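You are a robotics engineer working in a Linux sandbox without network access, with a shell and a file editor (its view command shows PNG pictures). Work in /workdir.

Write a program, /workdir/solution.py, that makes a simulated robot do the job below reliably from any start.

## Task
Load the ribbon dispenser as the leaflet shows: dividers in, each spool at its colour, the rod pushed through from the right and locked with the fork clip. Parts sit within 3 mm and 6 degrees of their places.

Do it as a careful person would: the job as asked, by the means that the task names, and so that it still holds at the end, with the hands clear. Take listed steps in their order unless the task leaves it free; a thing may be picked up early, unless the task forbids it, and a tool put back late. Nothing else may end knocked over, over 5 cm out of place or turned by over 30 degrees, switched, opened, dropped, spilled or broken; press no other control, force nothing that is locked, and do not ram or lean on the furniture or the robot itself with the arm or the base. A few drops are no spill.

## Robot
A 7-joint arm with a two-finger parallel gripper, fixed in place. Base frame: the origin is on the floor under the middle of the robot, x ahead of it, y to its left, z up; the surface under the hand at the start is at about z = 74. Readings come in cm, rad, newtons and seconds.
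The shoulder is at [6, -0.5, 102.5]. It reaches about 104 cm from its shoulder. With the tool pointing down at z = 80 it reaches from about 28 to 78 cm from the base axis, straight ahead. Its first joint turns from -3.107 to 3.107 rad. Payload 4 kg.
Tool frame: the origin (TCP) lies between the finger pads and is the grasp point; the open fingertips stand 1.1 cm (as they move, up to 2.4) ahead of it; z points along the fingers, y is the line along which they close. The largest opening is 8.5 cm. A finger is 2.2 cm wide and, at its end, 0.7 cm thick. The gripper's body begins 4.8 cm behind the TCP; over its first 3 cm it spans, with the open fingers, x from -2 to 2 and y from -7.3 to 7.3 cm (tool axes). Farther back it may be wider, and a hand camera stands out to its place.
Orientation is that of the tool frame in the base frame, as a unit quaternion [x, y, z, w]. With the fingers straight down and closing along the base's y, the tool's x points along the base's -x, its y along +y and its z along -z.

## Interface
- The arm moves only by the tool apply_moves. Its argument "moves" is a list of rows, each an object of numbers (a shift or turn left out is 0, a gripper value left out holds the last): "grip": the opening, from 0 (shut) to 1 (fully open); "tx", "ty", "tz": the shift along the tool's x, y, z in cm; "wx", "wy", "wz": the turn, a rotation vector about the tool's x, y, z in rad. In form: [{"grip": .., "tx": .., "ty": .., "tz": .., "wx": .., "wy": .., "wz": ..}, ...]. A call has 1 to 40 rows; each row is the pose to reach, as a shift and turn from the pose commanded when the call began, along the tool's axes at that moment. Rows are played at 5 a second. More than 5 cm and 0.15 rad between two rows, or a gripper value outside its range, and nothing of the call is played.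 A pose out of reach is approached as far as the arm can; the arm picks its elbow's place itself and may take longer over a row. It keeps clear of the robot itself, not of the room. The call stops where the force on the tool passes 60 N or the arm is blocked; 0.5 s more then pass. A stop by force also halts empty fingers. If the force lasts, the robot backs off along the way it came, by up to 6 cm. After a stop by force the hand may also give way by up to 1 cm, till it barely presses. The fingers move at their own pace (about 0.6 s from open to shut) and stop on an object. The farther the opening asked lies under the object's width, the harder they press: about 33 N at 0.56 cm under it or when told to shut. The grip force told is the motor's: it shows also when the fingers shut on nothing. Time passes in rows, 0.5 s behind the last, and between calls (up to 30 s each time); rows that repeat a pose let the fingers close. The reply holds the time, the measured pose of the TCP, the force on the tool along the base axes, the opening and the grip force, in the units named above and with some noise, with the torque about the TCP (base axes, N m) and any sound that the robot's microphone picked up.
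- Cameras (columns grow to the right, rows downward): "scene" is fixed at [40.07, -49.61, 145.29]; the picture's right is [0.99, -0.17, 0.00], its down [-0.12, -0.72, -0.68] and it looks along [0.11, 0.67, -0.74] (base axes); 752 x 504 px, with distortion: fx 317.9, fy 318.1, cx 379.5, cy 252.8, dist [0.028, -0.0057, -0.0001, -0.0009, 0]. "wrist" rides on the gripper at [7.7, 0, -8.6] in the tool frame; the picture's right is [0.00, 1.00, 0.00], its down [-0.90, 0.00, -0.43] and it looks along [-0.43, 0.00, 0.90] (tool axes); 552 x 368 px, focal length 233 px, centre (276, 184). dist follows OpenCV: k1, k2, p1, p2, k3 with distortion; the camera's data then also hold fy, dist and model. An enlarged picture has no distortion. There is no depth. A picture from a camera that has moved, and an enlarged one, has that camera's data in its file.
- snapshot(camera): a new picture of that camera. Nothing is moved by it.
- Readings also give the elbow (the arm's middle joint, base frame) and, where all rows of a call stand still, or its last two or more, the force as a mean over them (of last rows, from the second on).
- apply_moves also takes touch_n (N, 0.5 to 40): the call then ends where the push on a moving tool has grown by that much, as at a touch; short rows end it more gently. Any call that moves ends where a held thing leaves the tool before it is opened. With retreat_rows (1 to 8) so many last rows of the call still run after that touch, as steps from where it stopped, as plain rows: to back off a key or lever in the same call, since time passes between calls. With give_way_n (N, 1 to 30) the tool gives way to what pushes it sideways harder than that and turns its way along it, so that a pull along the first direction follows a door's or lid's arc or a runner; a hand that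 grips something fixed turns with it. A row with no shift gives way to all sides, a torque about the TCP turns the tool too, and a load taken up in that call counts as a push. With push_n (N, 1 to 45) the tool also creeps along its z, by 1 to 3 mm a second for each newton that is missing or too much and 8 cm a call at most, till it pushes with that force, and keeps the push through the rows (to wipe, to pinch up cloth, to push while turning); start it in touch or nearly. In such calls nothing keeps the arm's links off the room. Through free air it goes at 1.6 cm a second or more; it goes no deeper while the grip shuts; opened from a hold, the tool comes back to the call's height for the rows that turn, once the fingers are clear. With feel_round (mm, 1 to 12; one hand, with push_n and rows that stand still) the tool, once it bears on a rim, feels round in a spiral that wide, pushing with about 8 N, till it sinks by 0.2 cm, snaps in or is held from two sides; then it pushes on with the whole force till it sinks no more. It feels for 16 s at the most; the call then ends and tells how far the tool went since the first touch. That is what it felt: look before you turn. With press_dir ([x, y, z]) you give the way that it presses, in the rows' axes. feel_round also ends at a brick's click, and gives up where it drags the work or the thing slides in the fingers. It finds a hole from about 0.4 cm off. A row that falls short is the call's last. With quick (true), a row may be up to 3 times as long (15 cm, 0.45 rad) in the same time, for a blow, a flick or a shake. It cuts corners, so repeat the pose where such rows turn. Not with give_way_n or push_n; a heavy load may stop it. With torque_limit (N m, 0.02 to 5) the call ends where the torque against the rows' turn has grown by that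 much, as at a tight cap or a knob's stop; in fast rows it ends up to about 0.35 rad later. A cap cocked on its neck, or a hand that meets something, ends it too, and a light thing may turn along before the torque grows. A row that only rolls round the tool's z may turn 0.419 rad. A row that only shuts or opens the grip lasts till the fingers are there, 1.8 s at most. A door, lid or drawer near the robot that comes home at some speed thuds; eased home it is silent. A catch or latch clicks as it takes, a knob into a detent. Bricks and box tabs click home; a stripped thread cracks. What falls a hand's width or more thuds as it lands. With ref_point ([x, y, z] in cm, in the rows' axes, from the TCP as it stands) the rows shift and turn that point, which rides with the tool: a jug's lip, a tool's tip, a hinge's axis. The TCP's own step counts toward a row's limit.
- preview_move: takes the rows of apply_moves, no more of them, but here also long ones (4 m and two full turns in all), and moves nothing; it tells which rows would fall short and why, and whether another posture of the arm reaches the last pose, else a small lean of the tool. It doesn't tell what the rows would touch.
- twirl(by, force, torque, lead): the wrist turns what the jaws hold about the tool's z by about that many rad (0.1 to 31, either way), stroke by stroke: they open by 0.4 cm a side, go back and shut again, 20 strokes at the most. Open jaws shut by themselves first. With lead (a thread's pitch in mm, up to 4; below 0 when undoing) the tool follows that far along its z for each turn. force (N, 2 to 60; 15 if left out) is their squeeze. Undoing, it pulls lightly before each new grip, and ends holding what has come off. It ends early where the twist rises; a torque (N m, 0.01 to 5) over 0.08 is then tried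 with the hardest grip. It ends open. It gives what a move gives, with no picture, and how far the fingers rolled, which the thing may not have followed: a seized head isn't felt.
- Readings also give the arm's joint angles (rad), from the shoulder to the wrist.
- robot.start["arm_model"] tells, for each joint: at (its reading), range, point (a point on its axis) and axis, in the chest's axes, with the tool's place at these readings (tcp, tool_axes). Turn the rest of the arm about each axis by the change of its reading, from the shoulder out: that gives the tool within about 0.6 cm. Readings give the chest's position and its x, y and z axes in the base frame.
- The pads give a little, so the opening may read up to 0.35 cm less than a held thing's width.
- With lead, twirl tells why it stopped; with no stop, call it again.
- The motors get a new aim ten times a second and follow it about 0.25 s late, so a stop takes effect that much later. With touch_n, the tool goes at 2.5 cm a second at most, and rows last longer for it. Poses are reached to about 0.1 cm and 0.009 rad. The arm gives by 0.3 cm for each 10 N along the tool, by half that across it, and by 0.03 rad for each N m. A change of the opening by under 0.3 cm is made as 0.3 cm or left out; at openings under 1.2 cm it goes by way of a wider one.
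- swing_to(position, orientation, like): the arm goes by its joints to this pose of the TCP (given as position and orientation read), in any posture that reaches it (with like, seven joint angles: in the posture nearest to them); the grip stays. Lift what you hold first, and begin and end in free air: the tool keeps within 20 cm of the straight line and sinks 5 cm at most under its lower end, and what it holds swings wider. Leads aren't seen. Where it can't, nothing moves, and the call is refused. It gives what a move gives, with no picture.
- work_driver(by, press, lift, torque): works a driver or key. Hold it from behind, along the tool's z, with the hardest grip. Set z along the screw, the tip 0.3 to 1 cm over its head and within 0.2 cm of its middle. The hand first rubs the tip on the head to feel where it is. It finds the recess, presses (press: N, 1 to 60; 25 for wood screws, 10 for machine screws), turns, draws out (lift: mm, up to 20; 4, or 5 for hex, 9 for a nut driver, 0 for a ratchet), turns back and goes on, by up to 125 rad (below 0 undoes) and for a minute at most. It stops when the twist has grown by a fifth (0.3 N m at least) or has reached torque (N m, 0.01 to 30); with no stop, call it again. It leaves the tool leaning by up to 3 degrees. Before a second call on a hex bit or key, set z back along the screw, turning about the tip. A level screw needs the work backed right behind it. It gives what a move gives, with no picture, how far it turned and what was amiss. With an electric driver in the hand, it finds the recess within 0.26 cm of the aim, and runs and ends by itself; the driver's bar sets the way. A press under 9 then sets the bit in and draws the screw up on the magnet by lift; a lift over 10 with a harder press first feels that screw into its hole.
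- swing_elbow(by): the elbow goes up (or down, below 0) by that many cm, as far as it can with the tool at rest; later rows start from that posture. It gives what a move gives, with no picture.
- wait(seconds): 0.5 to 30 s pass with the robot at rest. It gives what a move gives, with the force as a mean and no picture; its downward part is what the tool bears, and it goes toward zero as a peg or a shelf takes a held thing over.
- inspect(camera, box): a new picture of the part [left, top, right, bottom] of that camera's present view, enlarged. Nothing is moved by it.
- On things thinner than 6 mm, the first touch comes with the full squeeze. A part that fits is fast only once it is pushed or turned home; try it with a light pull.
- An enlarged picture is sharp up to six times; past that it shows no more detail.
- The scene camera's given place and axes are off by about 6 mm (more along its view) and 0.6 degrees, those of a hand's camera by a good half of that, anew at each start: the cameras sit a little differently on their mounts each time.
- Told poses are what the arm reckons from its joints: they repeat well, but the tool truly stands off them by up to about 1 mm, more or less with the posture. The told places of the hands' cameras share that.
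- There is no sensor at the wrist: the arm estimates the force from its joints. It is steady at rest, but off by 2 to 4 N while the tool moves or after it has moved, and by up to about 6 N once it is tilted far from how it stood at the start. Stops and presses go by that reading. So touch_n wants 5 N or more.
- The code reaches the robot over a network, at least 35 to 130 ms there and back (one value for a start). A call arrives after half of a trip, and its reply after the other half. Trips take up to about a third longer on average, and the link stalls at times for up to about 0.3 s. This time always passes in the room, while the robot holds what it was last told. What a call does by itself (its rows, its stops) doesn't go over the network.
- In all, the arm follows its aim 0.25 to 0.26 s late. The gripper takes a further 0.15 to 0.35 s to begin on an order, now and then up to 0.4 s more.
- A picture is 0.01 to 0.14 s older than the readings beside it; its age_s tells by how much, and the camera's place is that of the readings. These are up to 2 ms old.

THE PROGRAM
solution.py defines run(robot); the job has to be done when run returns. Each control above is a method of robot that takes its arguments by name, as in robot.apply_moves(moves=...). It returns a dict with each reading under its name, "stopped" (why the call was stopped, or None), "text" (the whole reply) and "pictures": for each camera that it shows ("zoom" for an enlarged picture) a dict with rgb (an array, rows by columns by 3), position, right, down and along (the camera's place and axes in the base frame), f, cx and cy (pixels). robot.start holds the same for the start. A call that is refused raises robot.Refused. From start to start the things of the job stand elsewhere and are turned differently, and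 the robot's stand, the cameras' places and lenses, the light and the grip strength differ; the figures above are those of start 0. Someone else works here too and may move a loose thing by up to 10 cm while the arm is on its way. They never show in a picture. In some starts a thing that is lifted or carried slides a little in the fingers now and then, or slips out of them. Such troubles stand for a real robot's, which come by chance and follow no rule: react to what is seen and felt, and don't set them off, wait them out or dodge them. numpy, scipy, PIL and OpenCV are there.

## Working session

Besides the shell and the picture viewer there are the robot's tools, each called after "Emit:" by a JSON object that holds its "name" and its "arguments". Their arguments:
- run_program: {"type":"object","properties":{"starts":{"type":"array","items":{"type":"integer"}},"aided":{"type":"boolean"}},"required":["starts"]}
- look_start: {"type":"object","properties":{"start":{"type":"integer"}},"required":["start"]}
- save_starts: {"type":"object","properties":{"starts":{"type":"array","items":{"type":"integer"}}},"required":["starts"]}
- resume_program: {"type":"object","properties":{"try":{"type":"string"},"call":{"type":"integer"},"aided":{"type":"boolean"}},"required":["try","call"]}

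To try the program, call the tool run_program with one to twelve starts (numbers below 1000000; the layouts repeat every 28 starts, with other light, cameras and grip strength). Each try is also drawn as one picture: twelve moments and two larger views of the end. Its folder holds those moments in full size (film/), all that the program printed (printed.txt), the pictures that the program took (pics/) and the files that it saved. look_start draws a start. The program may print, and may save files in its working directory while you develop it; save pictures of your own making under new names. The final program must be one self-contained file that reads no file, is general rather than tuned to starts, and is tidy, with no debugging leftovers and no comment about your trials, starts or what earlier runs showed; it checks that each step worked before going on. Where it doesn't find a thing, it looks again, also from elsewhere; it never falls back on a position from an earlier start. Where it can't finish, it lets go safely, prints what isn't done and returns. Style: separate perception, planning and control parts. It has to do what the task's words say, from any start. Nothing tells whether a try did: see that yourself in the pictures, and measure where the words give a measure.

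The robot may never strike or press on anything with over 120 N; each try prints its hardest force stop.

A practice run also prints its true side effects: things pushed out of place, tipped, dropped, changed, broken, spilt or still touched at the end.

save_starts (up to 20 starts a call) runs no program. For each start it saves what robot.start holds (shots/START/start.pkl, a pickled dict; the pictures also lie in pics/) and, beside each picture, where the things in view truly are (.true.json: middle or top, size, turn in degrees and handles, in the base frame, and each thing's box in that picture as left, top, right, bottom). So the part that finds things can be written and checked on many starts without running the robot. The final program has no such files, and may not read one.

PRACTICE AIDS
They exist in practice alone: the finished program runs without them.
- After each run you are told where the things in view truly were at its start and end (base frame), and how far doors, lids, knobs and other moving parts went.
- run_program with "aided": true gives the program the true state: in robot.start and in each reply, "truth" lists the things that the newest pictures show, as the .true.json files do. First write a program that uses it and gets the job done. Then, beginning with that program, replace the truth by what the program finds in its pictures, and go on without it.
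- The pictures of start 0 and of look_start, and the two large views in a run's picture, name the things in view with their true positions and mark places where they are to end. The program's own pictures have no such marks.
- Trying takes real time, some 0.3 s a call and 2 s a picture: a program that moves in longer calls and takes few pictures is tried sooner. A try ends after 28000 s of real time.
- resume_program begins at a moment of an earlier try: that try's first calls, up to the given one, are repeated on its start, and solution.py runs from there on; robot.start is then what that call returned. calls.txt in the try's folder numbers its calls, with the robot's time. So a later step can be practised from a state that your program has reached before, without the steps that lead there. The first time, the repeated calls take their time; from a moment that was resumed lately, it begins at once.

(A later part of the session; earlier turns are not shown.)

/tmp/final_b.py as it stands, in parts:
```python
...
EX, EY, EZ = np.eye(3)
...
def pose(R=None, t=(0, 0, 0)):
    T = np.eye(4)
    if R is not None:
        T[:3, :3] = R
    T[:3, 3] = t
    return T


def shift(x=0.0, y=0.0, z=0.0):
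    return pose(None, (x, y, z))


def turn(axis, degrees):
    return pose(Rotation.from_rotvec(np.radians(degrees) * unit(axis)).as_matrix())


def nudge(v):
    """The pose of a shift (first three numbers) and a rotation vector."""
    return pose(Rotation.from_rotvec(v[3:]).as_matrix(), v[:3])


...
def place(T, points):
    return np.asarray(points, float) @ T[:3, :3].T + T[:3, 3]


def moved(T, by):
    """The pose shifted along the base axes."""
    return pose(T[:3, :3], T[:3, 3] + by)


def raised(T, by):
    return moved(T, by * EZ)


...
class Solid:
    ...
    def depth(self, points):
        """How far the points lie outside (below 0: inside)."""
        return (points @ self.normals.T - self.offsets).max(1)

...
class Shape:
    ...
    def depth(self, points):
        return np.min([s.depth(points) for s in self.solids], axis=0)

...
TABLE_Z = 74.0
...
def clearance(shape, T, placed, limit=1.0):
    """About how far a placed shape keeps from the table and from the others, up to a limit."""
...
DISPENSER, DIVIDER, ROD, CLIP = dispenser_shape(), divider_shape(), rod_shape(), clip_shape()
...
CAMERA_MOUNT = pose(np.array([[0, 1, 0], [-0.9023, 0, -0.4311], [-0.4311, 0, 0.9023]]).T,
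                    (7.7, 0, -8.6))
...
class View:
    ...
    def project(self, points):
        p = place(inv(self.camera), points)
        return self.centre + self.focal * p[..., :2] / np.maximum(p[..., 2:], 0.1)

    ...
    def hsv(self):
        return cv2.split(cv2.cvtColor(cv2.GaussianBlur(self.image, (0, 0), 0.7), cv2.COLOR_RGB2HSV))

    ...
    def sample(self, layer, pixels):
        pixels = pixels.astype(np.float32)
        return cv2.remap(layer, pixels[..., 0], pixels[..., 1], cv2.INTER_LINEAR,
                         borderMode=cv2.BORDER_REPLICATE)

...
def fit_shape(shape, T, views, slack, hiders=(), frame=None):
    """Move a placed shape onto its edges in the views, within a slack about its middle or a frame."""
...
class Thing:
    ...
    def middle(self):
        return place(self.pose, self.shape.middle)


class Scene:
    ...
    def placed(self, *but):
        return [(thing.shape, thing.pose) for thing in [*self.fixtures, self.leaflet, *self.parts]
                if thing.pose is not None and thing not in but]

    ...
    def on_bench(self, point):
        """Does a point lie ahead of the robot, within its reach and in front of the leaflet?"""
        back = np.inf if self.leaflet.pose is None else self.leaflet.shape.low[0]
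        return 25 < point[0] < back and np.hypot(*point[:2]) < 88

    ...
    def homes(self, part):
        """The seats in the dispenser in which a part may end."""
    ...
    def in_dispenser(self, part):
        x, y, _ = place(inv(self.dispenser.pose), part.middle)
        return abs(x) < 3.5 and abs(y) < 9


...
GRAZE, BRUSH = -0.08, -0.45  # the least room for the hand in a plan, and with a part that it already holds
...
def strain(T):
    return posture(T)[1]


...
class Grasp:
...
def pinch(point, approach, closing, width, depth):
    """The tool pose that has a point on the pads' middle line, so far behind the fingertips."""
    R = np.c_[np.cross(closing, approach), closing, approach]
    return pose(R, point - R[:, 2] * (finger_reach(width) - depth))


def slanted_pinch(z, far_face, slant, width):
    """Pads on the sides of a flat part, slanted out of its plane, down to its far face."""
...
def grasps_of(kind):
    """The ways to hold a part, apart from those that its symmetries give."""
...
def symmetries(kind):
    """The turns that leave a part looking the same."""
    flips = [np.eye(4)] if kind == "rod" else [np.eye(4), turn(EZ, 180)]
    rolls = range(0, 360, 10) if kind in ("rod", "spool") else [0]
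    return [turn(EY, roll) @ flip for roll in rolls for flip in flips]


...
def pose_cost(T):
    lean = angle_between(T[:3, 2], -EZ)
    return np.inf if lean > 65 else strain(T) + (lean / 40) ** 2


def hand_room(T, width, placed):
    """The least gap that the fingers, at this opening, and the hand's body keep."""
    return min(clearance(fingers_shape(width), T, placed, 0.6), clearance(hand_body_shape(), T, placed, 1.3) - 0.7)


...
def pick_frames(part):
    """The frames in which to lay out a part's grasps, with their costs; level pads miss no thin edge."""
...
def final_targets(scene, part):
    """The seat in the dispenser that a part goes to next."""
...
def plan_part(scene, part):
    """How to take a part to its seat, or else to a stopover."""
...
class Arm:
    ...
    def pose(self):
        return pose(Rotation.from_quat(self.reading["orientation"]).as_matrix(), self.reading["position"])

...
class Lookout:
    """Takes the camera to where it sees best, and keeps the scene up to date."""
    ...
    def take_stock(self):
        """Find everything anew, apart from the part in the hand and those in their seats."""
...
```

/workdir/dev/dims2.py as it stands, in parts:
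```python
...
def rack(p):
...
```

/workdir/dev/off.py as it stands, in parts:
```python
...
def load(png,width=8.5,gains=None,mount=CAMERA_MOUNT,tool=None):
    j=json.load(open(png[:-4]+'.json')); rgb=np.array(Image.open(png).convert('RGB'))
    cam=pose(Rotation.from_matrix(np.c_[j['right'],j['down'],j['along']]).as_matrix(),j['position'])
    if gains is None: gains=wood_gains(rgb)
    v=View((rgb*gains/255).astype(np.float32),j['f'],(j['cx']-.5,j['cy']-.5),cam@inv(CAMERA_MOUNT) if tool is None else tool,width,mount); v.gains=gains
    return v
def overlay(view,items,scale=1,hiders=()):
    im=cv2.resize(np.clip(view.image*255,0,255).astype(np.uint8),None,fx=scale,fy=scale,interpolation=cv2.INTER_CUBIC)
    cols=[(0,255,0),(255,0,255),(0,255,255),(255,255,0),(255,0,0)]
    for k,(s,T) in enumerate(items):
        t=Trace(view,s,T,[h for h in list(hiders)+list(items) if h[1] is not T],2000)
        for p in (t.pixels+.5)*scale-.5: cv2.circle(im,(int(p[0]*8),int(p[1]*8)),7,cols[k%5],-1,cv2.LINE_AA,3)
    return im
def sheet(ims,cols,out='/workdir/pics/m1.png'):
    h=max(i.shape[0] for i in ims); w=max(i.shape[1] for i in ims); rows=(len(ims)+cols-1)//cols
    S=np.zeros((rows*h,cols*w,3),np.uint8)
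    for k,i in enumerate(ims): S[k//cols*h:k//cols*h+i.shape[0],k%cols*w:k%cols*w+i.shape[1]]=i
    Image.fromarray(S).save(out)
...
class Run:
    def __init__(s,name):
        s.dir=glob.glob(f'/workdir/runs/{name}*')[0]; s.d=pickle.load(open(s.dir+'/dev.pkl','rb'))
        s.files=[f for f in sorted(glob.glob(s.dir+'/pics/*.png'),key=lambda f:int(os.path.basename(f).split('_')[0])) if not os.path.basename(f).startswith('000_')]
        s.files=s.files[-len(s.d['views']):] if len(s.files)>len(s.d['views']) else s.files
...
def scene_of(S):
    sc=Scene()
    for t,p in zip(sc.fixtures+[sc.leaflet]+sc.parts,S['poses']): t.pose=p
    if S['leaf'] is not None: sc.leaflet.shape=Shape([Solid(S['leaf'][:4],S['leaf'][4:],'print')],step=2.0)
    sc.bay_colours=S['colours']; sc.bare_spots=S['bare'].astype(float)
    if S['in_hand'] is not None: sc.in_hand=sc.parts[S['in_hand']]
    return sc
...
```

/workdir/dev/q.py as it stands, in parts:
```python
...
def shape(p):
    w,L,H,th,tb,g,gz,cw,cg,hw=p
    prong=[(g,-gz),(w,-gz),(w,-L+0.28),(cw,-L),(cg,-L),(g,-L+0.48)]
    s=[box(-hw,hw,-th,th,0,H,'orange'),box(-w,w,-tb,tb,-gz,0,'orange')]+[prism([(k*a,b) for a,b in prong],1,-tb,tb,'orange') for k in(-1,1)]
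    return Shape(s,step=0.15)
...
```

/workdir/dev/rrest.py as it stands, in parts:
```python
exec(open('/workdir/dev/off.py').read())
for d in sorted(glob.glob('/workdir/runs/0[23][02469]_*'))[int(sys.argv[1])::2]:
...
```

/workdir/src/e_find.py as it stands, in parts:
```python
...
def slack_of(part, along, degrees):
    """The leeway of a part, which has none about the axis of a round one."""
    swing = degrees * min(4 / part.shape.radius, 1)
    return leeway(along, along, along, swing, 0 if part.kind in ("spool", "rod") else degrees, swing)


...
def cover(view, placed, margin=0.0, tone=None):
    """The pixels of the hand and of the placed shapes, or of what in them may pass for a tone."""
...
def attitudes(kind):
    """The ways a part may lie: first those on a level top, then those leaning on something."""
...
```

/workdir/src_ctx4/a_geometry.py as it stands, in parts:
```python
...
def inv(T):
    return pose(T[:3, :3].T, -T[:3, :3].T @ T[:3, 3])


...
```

View /workdir/runs/041_start524/film.png

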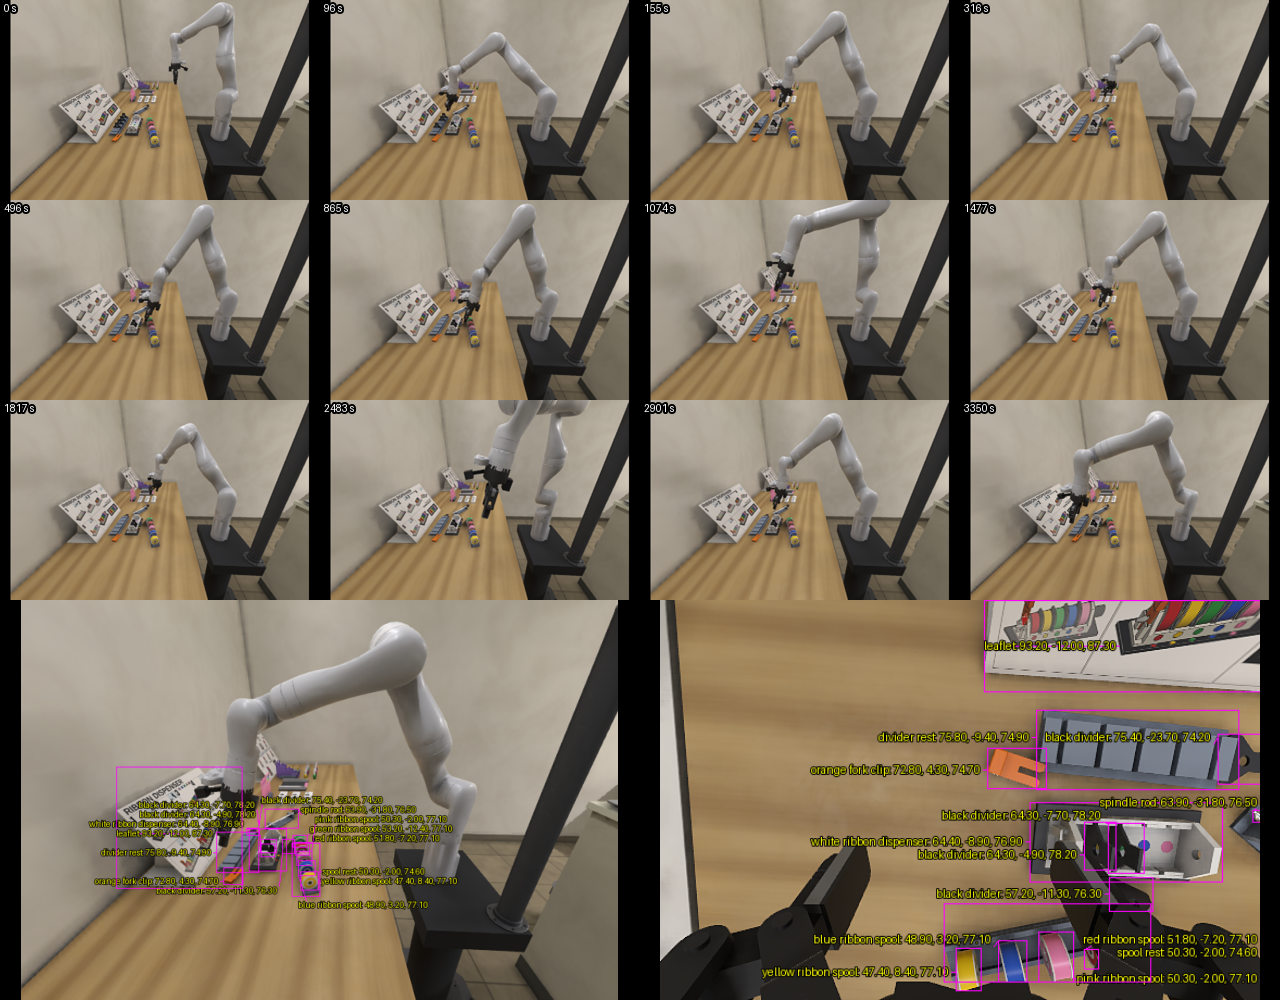

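View /workdir/runs/041_start527/film.png

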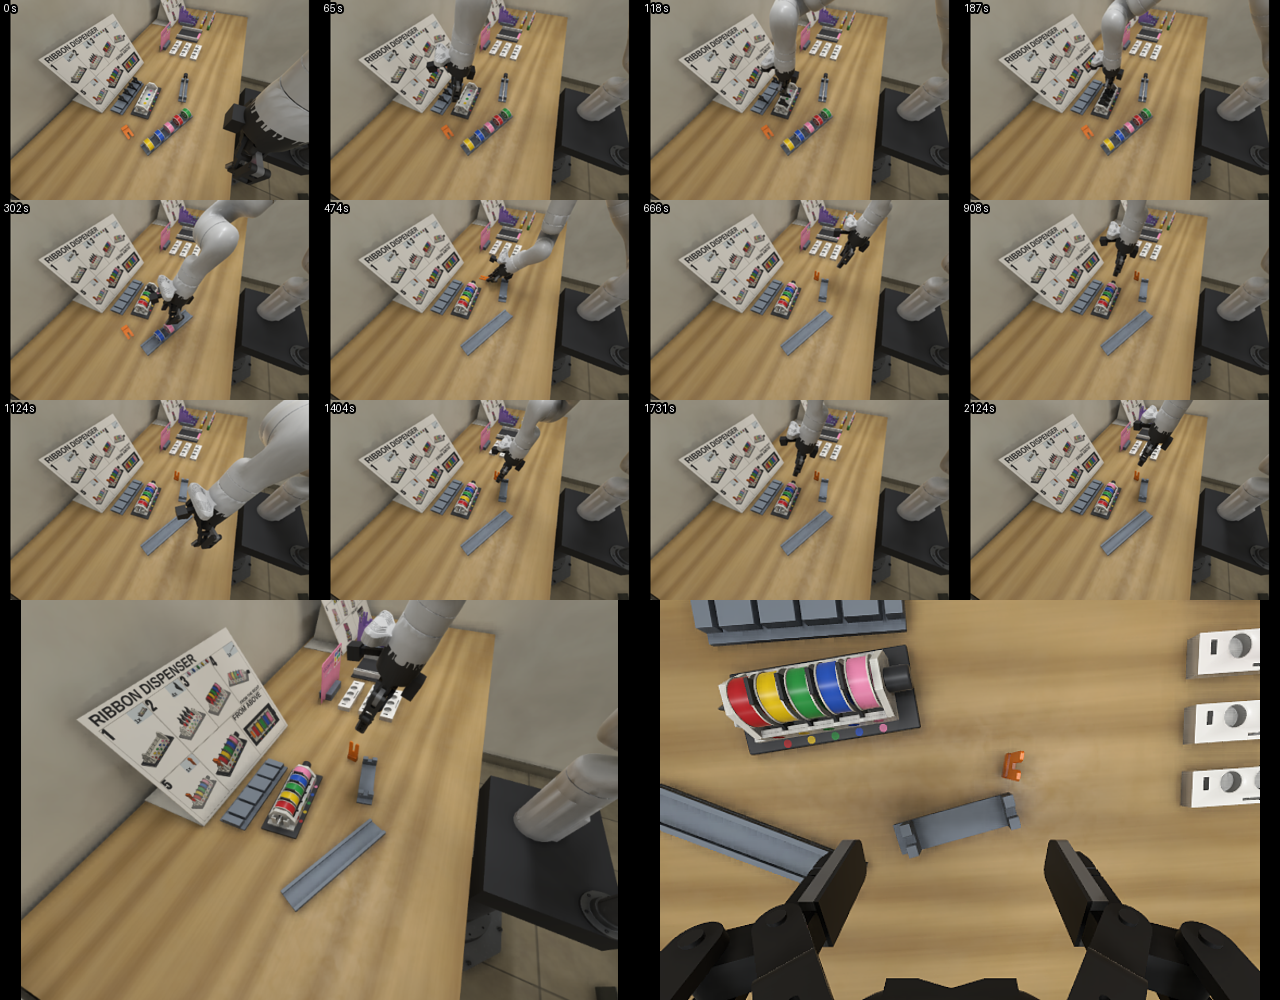

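```bash
cd /workdir && python3 - <<'E'
import cv2,numpy as np
a=['runs/041_start524/pics/%s.png'%n for n in ('153_wrist','175_zoom','177_zoom','180_zoom','182_zoom','184_zoom','186_zoom','189_zoom','191_zoom','193_zoom','195_zoom','197_zoom','200_zoom','238_zoom','242_zoom','244_zoom')]
ims=[cv2.resize(cv2.imread(f),(390,260)) for f in a]
for im,f in zip(ims,a): cv2.putText(im,f[-13:-4],(5,18),0,0.55,(0,255,255),2)
cv2.imwrite('pics/m1.png',np.vstack([np.hstack(ims[i:i+4]) for i in range(0,16,4)]))
E
sed -n 85,215p runs/041_start524/calls.txt | awk '{printf "%s:%s:%s ",$1,$2,substr($4,1,3)}'
```

```text
85:140.6:sna 86:143.5:app 87:143.6:sna 88:154.8:app 89:154.8:ins 90:156.4:app 91:156.5:ins 92:159.2:app 93:159.2:ins 94:160.8:app 95:160.9:ins 96:164.6:app 97:164.7:ins 98:166.2:app 99:166.3:ins 100:172.0:app 101:172.1:ins 102:173.7:app 103:173.7:ins 104:176.0:app 105:176.1:ins 106:177.8:app 107:177.8:ins 108:180.7:app 109:180.7:ins 110:182.3:app 111:182.4:ins 112:185.2:app 113:185.2:ins 114:187.6:app 115:187.6:ins 116:190.0:app 117:191.1:app 118:191.1:ins 119:193.9:app 120:195.0:app 121:197.4:app 122:197.4:ins 123:199.1:app 124:201.5:app 125:202.5:app 126:204.0:app 127:206.3:app 128:206.4:sna 129:209.5:app 130:209.6:sna 131:218.9:app 132:218.9:ins 133:220.5:app 134:220.6:ins 135:223.7:app 136:223.7:ins 137:225.4:app 138:225.5:ins 139:229.8:app 140:229.8:ins 141:231.4:app 142:231.5:ins 143:237.6:app 144:237.6:ins 145:239.2:app 146:239.3:ins 147:241.7:app 148:241.8:ins 149:243.3:app 150:243.4:ins 151:246.5:app 152:246.6:ins 153:248.9:app 154:249.0:ins 155:255.4:app 156:255.5:ins 157:257.0:app 158:257.1:ins 159:264.5:app 160:264.6:ins 161:266.9:app 162:267.0:ins 163:269.9:app 164:270.0:ins 165:271.6:app 166:271.6:ins 167:278.0:app 168:278.0:ins 169:279.6:app 170:279.7:ins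 171:280.7:app 172:283.2:app 173:283.3:sna 174:285.5:app 175:285.5:sna 176:297.6:app 177:297.7:ins 178:299.2:app 179:299.3:ins 180:302.0:app 181:302.1:ins 182:303.7:app 183:303.7:ins 184:307.8:app 185:307.9:ins 186:309.4:app 187:309.5:ins 188:315.6:app 189:315.7:ins 190:317.3:app 191:317.3:ins 192:319.8:app 193:319.8:ins 194:321.4:app 195:321.7:ins 196:328.5:app 197:328.5:ins 198:330.2:app 199:330.3:ins 200:333.4:app 201:333.5:ins 202:335.1:app 203:335.1:ins 204:342.0:app 205:342.1:ins 206:343.7:app 207:343.7:ins 208:348.9:app 209:349.0:ins 210:350.7:app 211:350.8:ins 212:355.5:app 213:358.6:app 214:358.7:sna 215:361.6:app 
```

View /workdir/pics/m1.png

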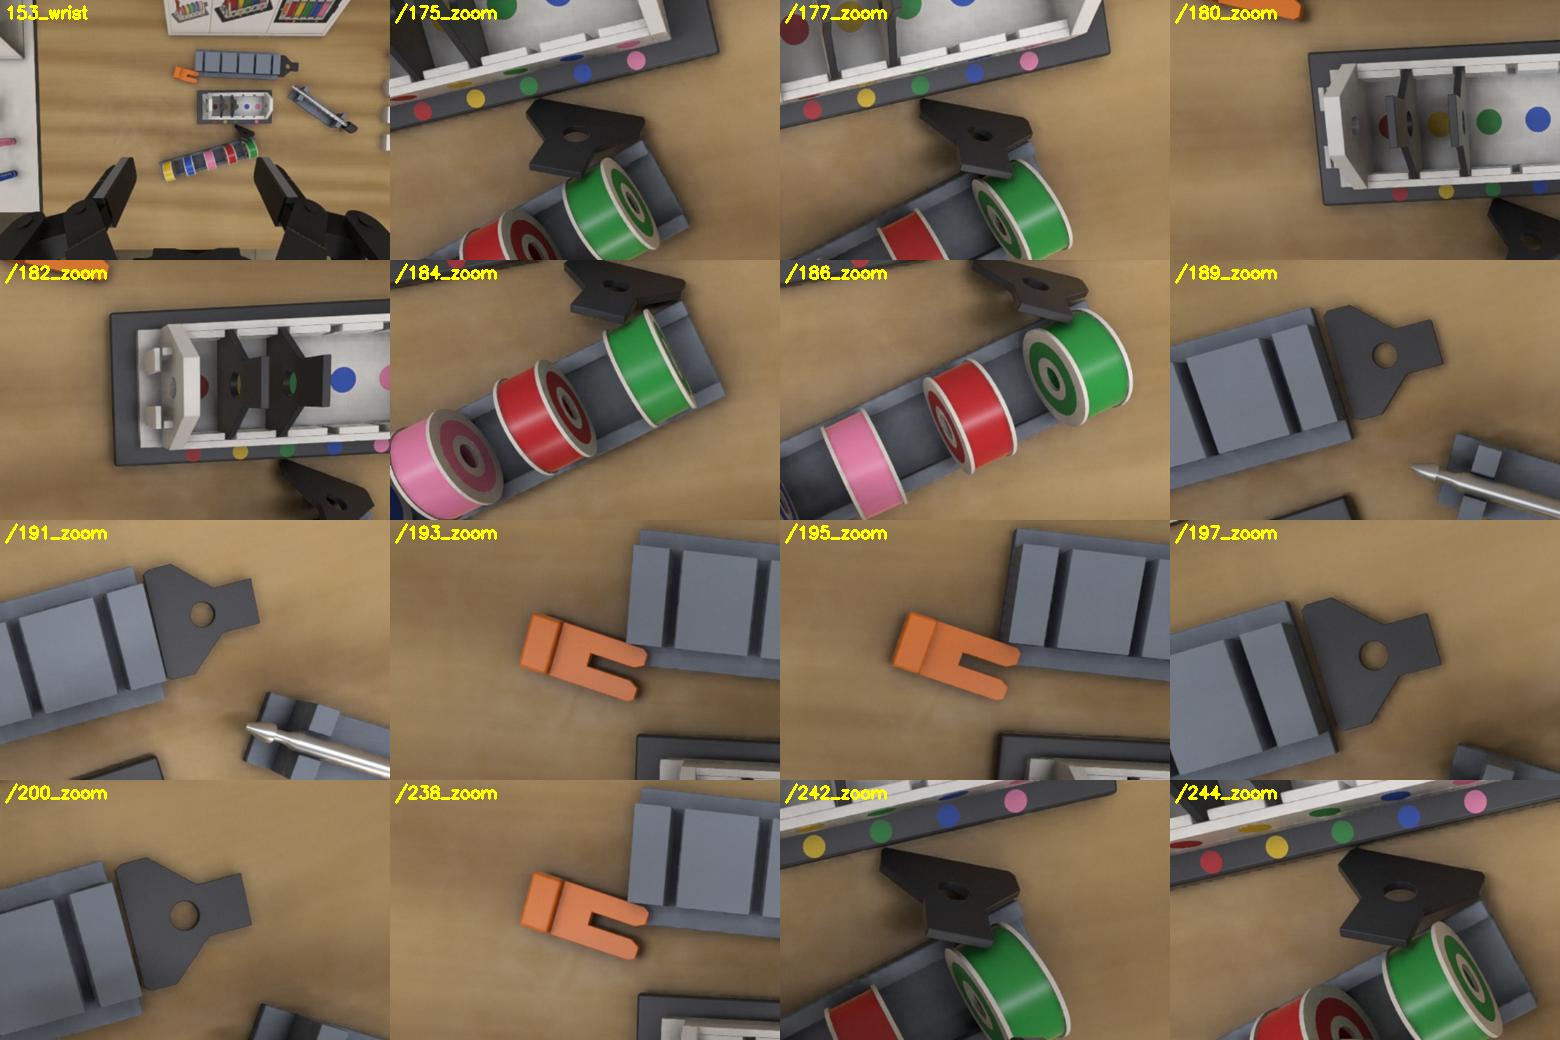

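```bash
cd /workdir && cat > dev/replay.py <<'E'
"""replays the pictures of a try that has no dev log"""
exec(open('/workdir/dev/off.py').read())
class Replay:
    def __init__(s,name):
        s.P=glob.glob(f'/workdir/runs/{name}*')[0]+'/pics/'
        s.fs=[f for f in sorted(glob.glob(s.P+'*.png'),key=lambda f:int(os.path.basename(f).split('_')[0])) if not os.path.basename(f).startswith('000')]
        s.nums=[int(os.path.basename(f).split('_')[0]) for f in s.fs]
        s.mount,s.gains,s.pos,s.load,s.width=CAMERA_MOUNT,None,0,None,8.5
        s.sc=Scene(); s.L=Lookout(s,s,s.sc); s.L.look_from=s.L.overlook=s.nxt
        s.L.take_stock()
    def nxt(s,*a,**k):
        v=load(s.fs[s.pos],s.width,s.gains,s.mount); s.gains=v.gains; s.pos+=1; return v
    def at(s,n): s.pos=s.nums.index(n); return s
    def view(s,n,width=8.5): return load(s.fs[s.nums.index(n)],width,s.gains,s.mount)
    def keep(s,name):
        sc=s.sc
        pickle.dump(dict(poses=[t.pose for t in sc.fixtures+[sc.leaflet]+sc.parts],leaf=sc.leaflet.shape.corners,colours=sc.bay_colours,in_hand=None,bare=sc.bare_spots.astype(np.int8),mount=s.mount,gains=s.gains),open(f'/workdir/dev/state_{name}.pkl','wb'))
def kept(name): return pickle.load(open(f'/workdir/dev/state_{name}.pkl','rb'))
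E
cat > /tmp/e.py <<'E'
exec(open('/workdir/dev/replay.py').read())
R=Replay('041_start524'); sc=R.sc
print([ (p.name,None if p.pose is None else p.middle) for p in sc.parts])
for p,s in zip(sc.dividers[:2],sc.homes(sc.dividers[0])): p.pose=s
_o=find_loose
def find_loose(shape,tone,att,views,near,placed):
    f=_o(shape,tone,att,views,near,placed); print('loose',tone,near,None if f.pose is None else (place(f.pose,shape.middle),f.pose[2,:3]),'%.2f %.2f %.2f'%(f.edges,f.tones,f.seen)); return f
R.at(153); R.L.take_stock(); print(R.nums[R.pos])
print([ (p.name,None if p.pose is None else p.middle) for p in sc.parts])
R.keep('524')
for p in sc.dividers[2:]:
    if p.pose is not None:
        t=time.time(); pl=plan_part(sc,p); print(p.middle,pl and (pl.grasp.width,pl.cost),time.time()-t)
E
python3 /tmp/e.py
```

```text
[('divider', array([75.83, -9.69, 77.24])), ('divider', array([ 75.67, -14.18,  77.25])), ('divider', array([ 75.5 , -18.74,  77.16])), ('divider', array([76.  , -5.2 , 77.25])), ('red spool', array([51.81, -7.31, 76.98])), ('yellow spool', array([47.44,  8.31, 76.98])), ('green spool', array([ 53.27, -12.54,  76.94])), ('blue spool', array([48.91,  3.07, 77.01])), ('pink spool', array([50.35, -2.11, 77.01])), ('rod', array([ 63.89, -31.85,  76.48])), ('clip', array([72.86,  4.1 , 74.81]))]
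loose black [63.82 -3.95 79.69] None 0.00 0.00 0.00
loose black [63.82 -3.95 79.69] None 0.00 0.00 0.00
loose black [ 57.31 -11.53  75.02] (array([ 56.19, -11.04,  74.32]), array([-0.  ,  0.99,  0.13])) 0.54 0.86 0.64
loose black [52.63 -8.58 74.49] None 0.00 0.00 0.00
loose black [52.63 -8.58 74.49] (array([51.51, -8.92, 76.44]), array([-0.  , -0.15,  0.99])) 0.10 0.44 0.63
loose black [ 73.66 -22.37  75.65] (array([ 75.44, -23.9 ,  74.08]), array([ 0.  ,  1.  , -0.02])) 0.60 0.64 1.00
loose orange [73.04  3.55 76.47] (array([72.86,  4.14, 74.73]), array([-0.  ,  1.  , -0.09])) 0.79 1.00 1.00
197
[('divider', array([64.33, -5.05, 78.16])), ('divider', array([64.37, -7.9 , 78.16])), ('divider', array([ 56.21, -11.03,  74.55])), ('divider', array([ 75.43, -23.9 ,  74.19])), ('red spool', array([51.8 , -7.29, 77.07])), ('yellow spool', array([47.44,  8.27, 77.1 ])), ('green spool', array([ 53.24, -12.55,  76.96])), ('blue spool', array([48.9 ,  3.04, 77.12])), ('pink spool', array([50.35, -2.12, 77.1 ])), ('rod', array([ 63.89, -31.87,  76.44])), ('clip', array([72.86,  4.12, 74.88]))]
[ 56.21 -11.03  74.55] None 2.217160701751709
[ 75.43 -23.9   74.19] None 1.4988934993743896
```

```bash
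cd /workdir && cat > /tmp/f.py <<'E'
exec(open('/workdir/dev/replay.py').read())
S=kept('524'); sc=scene_of(S); P='/workdir/runs/041_start524/pics/'
def V(n): return load(P+'%03d_zoom.png'%n,8.5,S['gains'],S['mount'])
a,b=sc.dividers[2:]; Tb=b.pose; a.pose=b.pose=None
ims=[]
for ns,near in (((175,177),(57.3,-11.5,75)),((242,244),(57.3,-11.5,75)),((189,191),(73.7,-22.4,75.6))):
    vs=[V(n) for n in ns]
    for g in attitudes('divider'):
        t=time.time(); f=find_loose(DIVIDER,'black',g,vs,np.array(near),sc.placed())
        if f.pose is None: print(ns,None); continue
        print(ns,place(f.pose,DIVIDER.middle),f.pose[2,:3],'%.2f %.2f %.2f clr %.2f'%(f.edges,f.tones,f.seen,clearance(DIVIDER,f.pose,sc.placed())),'%.1fs'%(time.time()-t))
        ims.append(overlay(vs[0],[(DIVIDER,f.pose)],1,sc.placed()))
        if ns[0]==175: Ta=f.pose
for n in (189,191,197,200):
    v=V(n); f=fit_shape(DIVIDER,Tb,[v],slack_of(b,.3,3),sc.placed()); px=v.project(place(Tb,[(1.5,0,1)]))[None]
    print(n,'%.2f %.2f'%(f.edges,f.tones),[float(v.sample(l,px)[0,0]) for l in v.hsv], 'rack',float(v.sample(v.hsv[2],v.project(place(sc.rack.pose,[(0,6.7,1.76),(0,-6.7,1.76)]))[None]).max()))
a.pose=Ta; b.pose=Tb
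pl=plan_part(sc,a); print(pl and (pl.grasp.width,pl.grasp.to_seat,pl.cost))
S['poses'][5+2]=Ta; pickle.dump(S,open('/workdir/dev/state_524b.pkl','wb'))
sheet(ims,3)
E
python3 /tmp/f.py
echo; grep -h "find_seated divider\|find_loose divider" runs/0[234]*/log.txt | sed 's/.*\(find_[a-z]*\) divider.* e\([0-9.]*\) t\([0-9.]*\) s\([0-9.]*\)/\1 \2 \3 \4/' | awk '$3<0.75 && $2>0.3' | sort -k2 -n | tail -50 | tr '\n' ';'
```

```text
(175, 177) [ 56.16 -11.08  74.31] [-0.01  1.   -0.01] 0.55 0.88 0.73 clr -0.29 2.0s
(175, 177) [ 57.18 -11.44  76.32] [-0.    0.55  0.84] 0.69 0.96 1.00 clr -0.04 4.0s
(242, 244) [ 56.17 -11.09  74.29] [-0.  1.  0.] 0.54 0.88 0.73 clr -0.29 1.3s
(242, 244) [ 57.19 -11.46  76.3 ] [-0.    0.55  0.83] 0.72 0.97 1.00 clr -0.06 5.3s
(189, 191) [ 75.44 -23.9   74.08] [ 0.    1.   -0.02] 0.60 0.64 1.00 clr -0.16 1.4s
(189, 191) [ 75.44 -23.9   74.08] [ 0.    1.   -0.02] 0.60 0.64 1.00 clr -0.16 4.0s
189 0.72 0.89 [22.834239959716797, 0.07589567452669144, 0.34562140703201294] rack 0.6507883071899414
191 0.58 0.38 [22.463298797607422, 0.0800287276506424, 0.4459882974624634] rack 0.7205957174301147
197 0.71 0.86 [23.04214859008789, 0.07599113881587982, 0.3439714312553406] rack 0.6492983102798462
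200 0.57 0.59 [23.964603424072266, 0.0708298534154892, 0.41643762588500977] rack 0.5604934692382812
None

find_loose 0.31 0.34 1.00;find_loose 0.31 0.41 0.87;find_loose 0.31 0.46 0.78;find_loose 0.31 0.54 0.99;find_seated 0.31 0.41 0.89;find_loose 0.32 0.28 1.00;find_loose 0.32 0.34 0.96;find_loose 0.32 0.35 1.00;find_loose 0.32 0.46 0.85;find_loose 0.32 0.50 0.85;find_seated 0.32 0.41 0.88;find_seated 0.32 0.41 0.88;find_loose 0.33 0.33 1.00;find_loose 0.33 0.34 0.99;find_loose 0.33 0.34 1.00;find_loose 0.33 0.49 0.84;find_loose 0.34 0.33 0.70;find_seated 0.51 0.68 0.28;find_seated 0.51 0.71 0.33;find_seated 0.53 0.70 0.33;find_seated 0.60 0.69 0.96;
```

```bash
cd /workdir && cat > dev/drops.py <<'E'
"""plausible resting poses of dropped parts, made offline from the shapes"""
exec(open('/workdir/dev/off.py').read())
def land(shape,T,placed):
    for _ in range(14):
        c=clearance(shape,T,placed)
        if -0.03<c<0.02: return T
        T=raised(T,-c if c>0 else max(-c,0.04))
    return None
def settle(shape,T,placed,rng,n):
    com=shape.skin.mean(0); z=lambda T:place(T,com)[2]
    T=land(shape,T,placed)
    if T is None: return None
    for k in range(n):
        s=1 if k<n*0.7 else 0.3
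        c=place(T,com); U=shift(*c)@nudge(rng.normal(size=6)*np.r_[.15,.15,0,.12,.12,.03]*s*np.r_[1,1,1,[min(3/shape.radius,1)]*3])@shift(*-c)@T
        U=land(shape,U,placed)
        if U is not None and z(U)<z(T)-0.004: T=U
    return T
if __name__=='__main__':
    seed=int(sys.argv[1]); rng=np.random.default_rng(seed); out=[]
    runs=sorted(glob.glob('/workdir/runs/03[025]_*/dev.pkl')); t0=time.time()
    while time.time()-t0<float(sys.argv[2]):
        kind=rng.choice(['divider','divider','divider','clip','clip','spool'])
        d=pickle.load(open(rng.choice(runs),'rb'))
        c=[s for s in d['states'] if s['tag']=='put' and s['in_hand'] is not None and Scene().parts[s['in_hand']].kind==kind]
        if not c: continue
        S=c[rng.integers(len(c))]; sc=scene_of(S); part=sc.in_hand; k=S['in_hand']
        a=S['aim'][:3,3]; b=final_targets(sc,part)
        if not b: continue
        b=b[0].pose[:3,3]; p=a+(b-a)*rng.choice([0,rng.random()])+rng.normal(size=3)*3; p[2]=86
        if not sc.on_bench(p): continue
        R=pose(Rotation.random(random_state=rng.integers(1e9)).as_matrix())
        near=[(s,T) for s,T in sc.placed() if s.depth(place(inv(T),np.r_[p[:2],75.]).reshape(1,3))[0]<9]
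        T=settle(part.shape,moved(R,p-place(R,part.shape.middle)),near,rng,260)
        if T is None: continue
        S=dict(S,in_hand=None,poses=list(S['poses'])); S['poses'][5+k]=T; out.append((k,S))
    pickle.dump(out,open(f'/workdir/dev/drops_{seed}.pkl','wb')); print(len(out))
E
export OMP_NUM_THREADS=1 OPENBLAS_NUM_THREADS=1; (python3 dev/drops.py 1 480 & python3 dev/drops.py 2 480; wait)
```

```text
837
849
```

```bash
cd /workdir && cat > dev/cover.py <<'E'
exec(open('/workdir/dev/off.py').read())
import collections,multiprocessing as mp
D=pickle.load(open('/workdir/dev/drops_1.pkl','rb'))+pickle.load(open('/workdir/dev/drops_2.pkl','rb'))
def describe(sc,p):
    T=p.pose; low=place(T,p.shape.corners)[:,2].min()-TABLE_Z; tilt=np.degrees(np.arccos(abs(T[2,1])))
    where='in' if sc.in_dispenser(p) else 'table' if low<0.1 else 'on'
    return where,('flat' if tilt<12 else 'lean' if tilt<75 else 'edge')
def one(i):
    k,S=D[i]; sc=scene_of(S); p=sc.parts[k]; t=time.process_time(); pl=plan_part(sc,p)
    how='none' if pl is None else 'grasp'
    if pl is None and 'plan_drag' in globals() and plan_drag(sc,p): how='drag'
    return i,p.kind,describe(sc,p),how,time.process_time()-t
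if __name__=='__main__':
    idx=range(int(sys.argv[1])) if sys.argv[1].isdigit() else [r[0] for r in pickle.load(open(sys.argv[1],'rb')) if r[3]!='grasp']
    with mp.Pool(2) as P: res=P.map(one,idx,4)
    pickle.dump(res,open(sys.argv[2],'wb'))
    C=collections.defaultdict(collections.Counter)
    for i,kind,d,how,t in res: C[(kind,)+d][how]+=1
    for k in sorted(C): print(k,dict(C[k]))
    print(collections.Counter(r[3] for r in res),'mean t %.1f max %.1f'%(np.mean([r[4] for r in res]),max(r[4] for r in res)))
E
export OMP_NUM_THREADS=1 OPENBLAS_NUM_THREADS=1; time python3 dev/cover.py 500 /tmp/cover0.pkl
```

```text
('clip', 'on', 'edge') {'none': 1}
('clip', 'on', 'lean') {'none': 1}
('clip', 'table', 'edge') {'none': 22, 'grasp': 3}
('clip', 'table', 'flat') {'grasp': 120, 'none': 2}
('clip', 'table', 'lean') {'none': 16, 'grasp': 17}
('divider', 'in', 'flat') {'grasp': 2}
('divider', 'in', 'lean') {'none': 11, 'grasp': 8}
('divider', 'on', 'edge') {'grasp': 2}
('divider', 'on', 'flat') {'grasp': 40, 'none': 16}
('divider', 'on', 'lean') {'none': 13, 'grasp': 7}
('divider', 'table', 'edge') {'none': 2}
('divider', 'table', 'flat') {'grasp': 15, 'none': 7}
('divider', 'table', 'lean') {'none': 72, 'grasp': 37}
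('spool', 'in', 'edge') {'grasp': 1}
('spool', 'in', 'flat') {'grasp': 1}
('spool', 'on', 'edge') {'grasp': 7}
('spool', 'on', 'flat') {'grasp': 16, 'none': 2}
('spool', 'on', 'lean') {'grasp': 2}
('spool', 'table', 'edge') {'grasp': 12}
('spool', 'table', 'flat') {'grasp': 29}
('spool', 'table', 'lean') {'grasp': 16}
Counter({'grasp': 335, 'none': 165}) mean t 2.0 max 10.1
real	8m58.369s
user	16m56.121s
sys	0m0.318s
```

```bash
cd /workdir && cat > /tmp/g.py <<'E'
exec(open('/workdir/dev/cover.py').read().split("if __name__")[0])
def about(axis,d): return turn(axis,d)[:3,:3]@-EZ
def extra(kind):
    G={}
    if kind=='divider':
        G['faces']=[Grasp(pinch(np.array([s*x,0,z]),about(EY,s*a),EY,0.37,0.3),0.37,o,4,False) for s in (-1,1) for x,z,c in ((1.0,4.8,40),(2.0,2.0,40),(2.6,0.9,90),(2.3,0.5,150),(0.5,0.5,180)) for a in range(c-60,c+61,30) for o in (1.4,)]
        G['ends']=[Grasp(turn(EY,r)@slanted_pinch(0,0.14,a,5.4),5.4,6.5,4,False) for r in (90,-90) for a in (45,60,75,90,-45,-60,-75,-90)]
        for g in G['ends']: g.tool=shift(z=2.7)@g.tool
        G['sides']=[Grasp(shift(z=z)@turn(EY,r)@slanted_pinch(0,0.14,a,w),w,w+1.1,4,False) for z,w in ((0.85,5.8),(4.6,2.36)) for r in (0,180) for a in (20,35,50,70,-20,-35,-50,-70)]
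    if kind=='clip':
        G['faces']=[Grasp(pinch(np.array([x,0,z]),about(EY,a),EY,w,0.4),w,w+1.2,4,False) for x,z,w,A in ((0,-4,.42,(180,150,-150,120,-120)),(0.9,-1.5,.42,(60,90,120)),(-0.9,-1.5,.42,(-60,-90,-120)),(0.7,0.8,1.16,(45,70,90,120,135)),(-0.7,0.8,1.16,(-45,-70,-90,-120,-135))) for a in A]
        G['sides']=[Grasp(shift(z=z)@turn(EY,r)@slanted_pinch(0,0.5,a,2.94),2.94,4.0,4,False) for z in (0.8,-1.5,-3.7) for r in (0,180) for a in (20,45,70,-20,-45,-70)]
    return G
def pc(sc,part,T,g,axis):
    others=sc.placed(part); lifted=[(part.shape,raised(part.pose,0.1))]
    way=-T[:3,2] if axis else EZ
    if strain(raised(moved(T,3*way),6))==np.inf or hand_room(T,g.width,others)<GRAZE: return np.inf
    for U in [moved(T,h*way+0.15*EZ) for h in (0,1.2,3)]+[raised(moved(T,3*way),3)]:
        if hand_room(U,g.opening,others+lifted)<0.08: return np.inf
    return 0
def diag(i):
    k,S=D[i]; sc=scene_of(S); p=sc.parts[k]; out=set(); reach=False
    for name,gs in dict(old=grasps_of(p.kind),**extra(p.kind)).items():
        tools=[(P@t@g.tool,g) for P,_ in pick_frames(p) for g in gs for t in symmetries(p.kind)]
        tools=[(T,g) for T,g in tools if T[2,2]<-0.4 and pose_cost(T)<np.inf]; reach|=bool(tools)
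        for axis in (0,1):
            if any(pc(sc,p,T,g,axis)<np.inf for T,g in tools): out.add(name+'+'*axis); break
    return i,p.kind,describe(sc,p),tuple(sorted(out)),reach,np.hypot(*p.middle[:2])
idx=[r[0] for r in pickle.load(open('/tmp/cover0.pkl','rb')) if r[3]=='none']
with mp.Pool(2) as P: res=P.map(diag,idx,4)
pickle.dump(res,open('/tmp/diag.pkl','wb'))
C=collections.defaultdict(collections.Counter)
for i,kind,d,o,reach,r in res: C[(kind,)+d][' '.join(o) or ('NOROOM' if reach else 'NOREACH')+('far' if r>74 else '')]+=1
for k in sorted(C): print(k,dict(C[k].most_common()))
E
export OMP_NUM_THREADS=1 OPENBLAS_NUM_THREADS=1; time python3 /tmp/g.py
```

```text
('clip', 'on', 'edge') {'faces old': 1}
('clip', 'on', 'lean') {'NOROOM': 1}
('clip', 'table', 'edge') {'faces old': 16, 'faces sides': 4, 'faces': 2}
('clip', 'table', 'flat') {'sides': 1, 'NOROOM': 1}
('clip', 'table', 'lean') {'NOROOM': 9, 'sides': 6, 'sides+': 1}
('divider', 'in', 'lean') {'NOROOM': 9, 'ends': 1, 'ends faces+': 1}
('divider', 'on', 'flat') {'ends sides': 5, 'ends': 4, 'sides': 3, 'NOROOMfar': 3, 'NOROOM': 1}
('divider', 'on', 'lean') {'ends': 5, 'NOROOMfar': 2, 'ends sides': 1, 'ends faces': 1, 'faces old+ sides': 1, 'ends faces+': 1, 'faces+ old+ sides': 1, 'ends faces old': 1}
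('divider', 'table', 'edge') {'ends faces old': 1, 'faces old': 1}
('divider', 'table', 'flat') {'ends': 4, 'NOROOM': 3}
('divider', 'table', 'lean') {'ends': 27, 'NOROOM': 15, 'sides': 9, 'ends sides': 7, 'NOROOMfar': 6, 'faces old+': 2, 'ends faces old+': 1, 'faces old+ sides': 1, 'faces+ old+ sides': 1, 'faces+ old+': 1, 'ends faces+': 1, 'ends faces+ old+': 1}
('spool', 'on', 'flat') {'NOROOM': 2}
real	0m33.454s
user	1m5.176s
sys	0m0.161s
```

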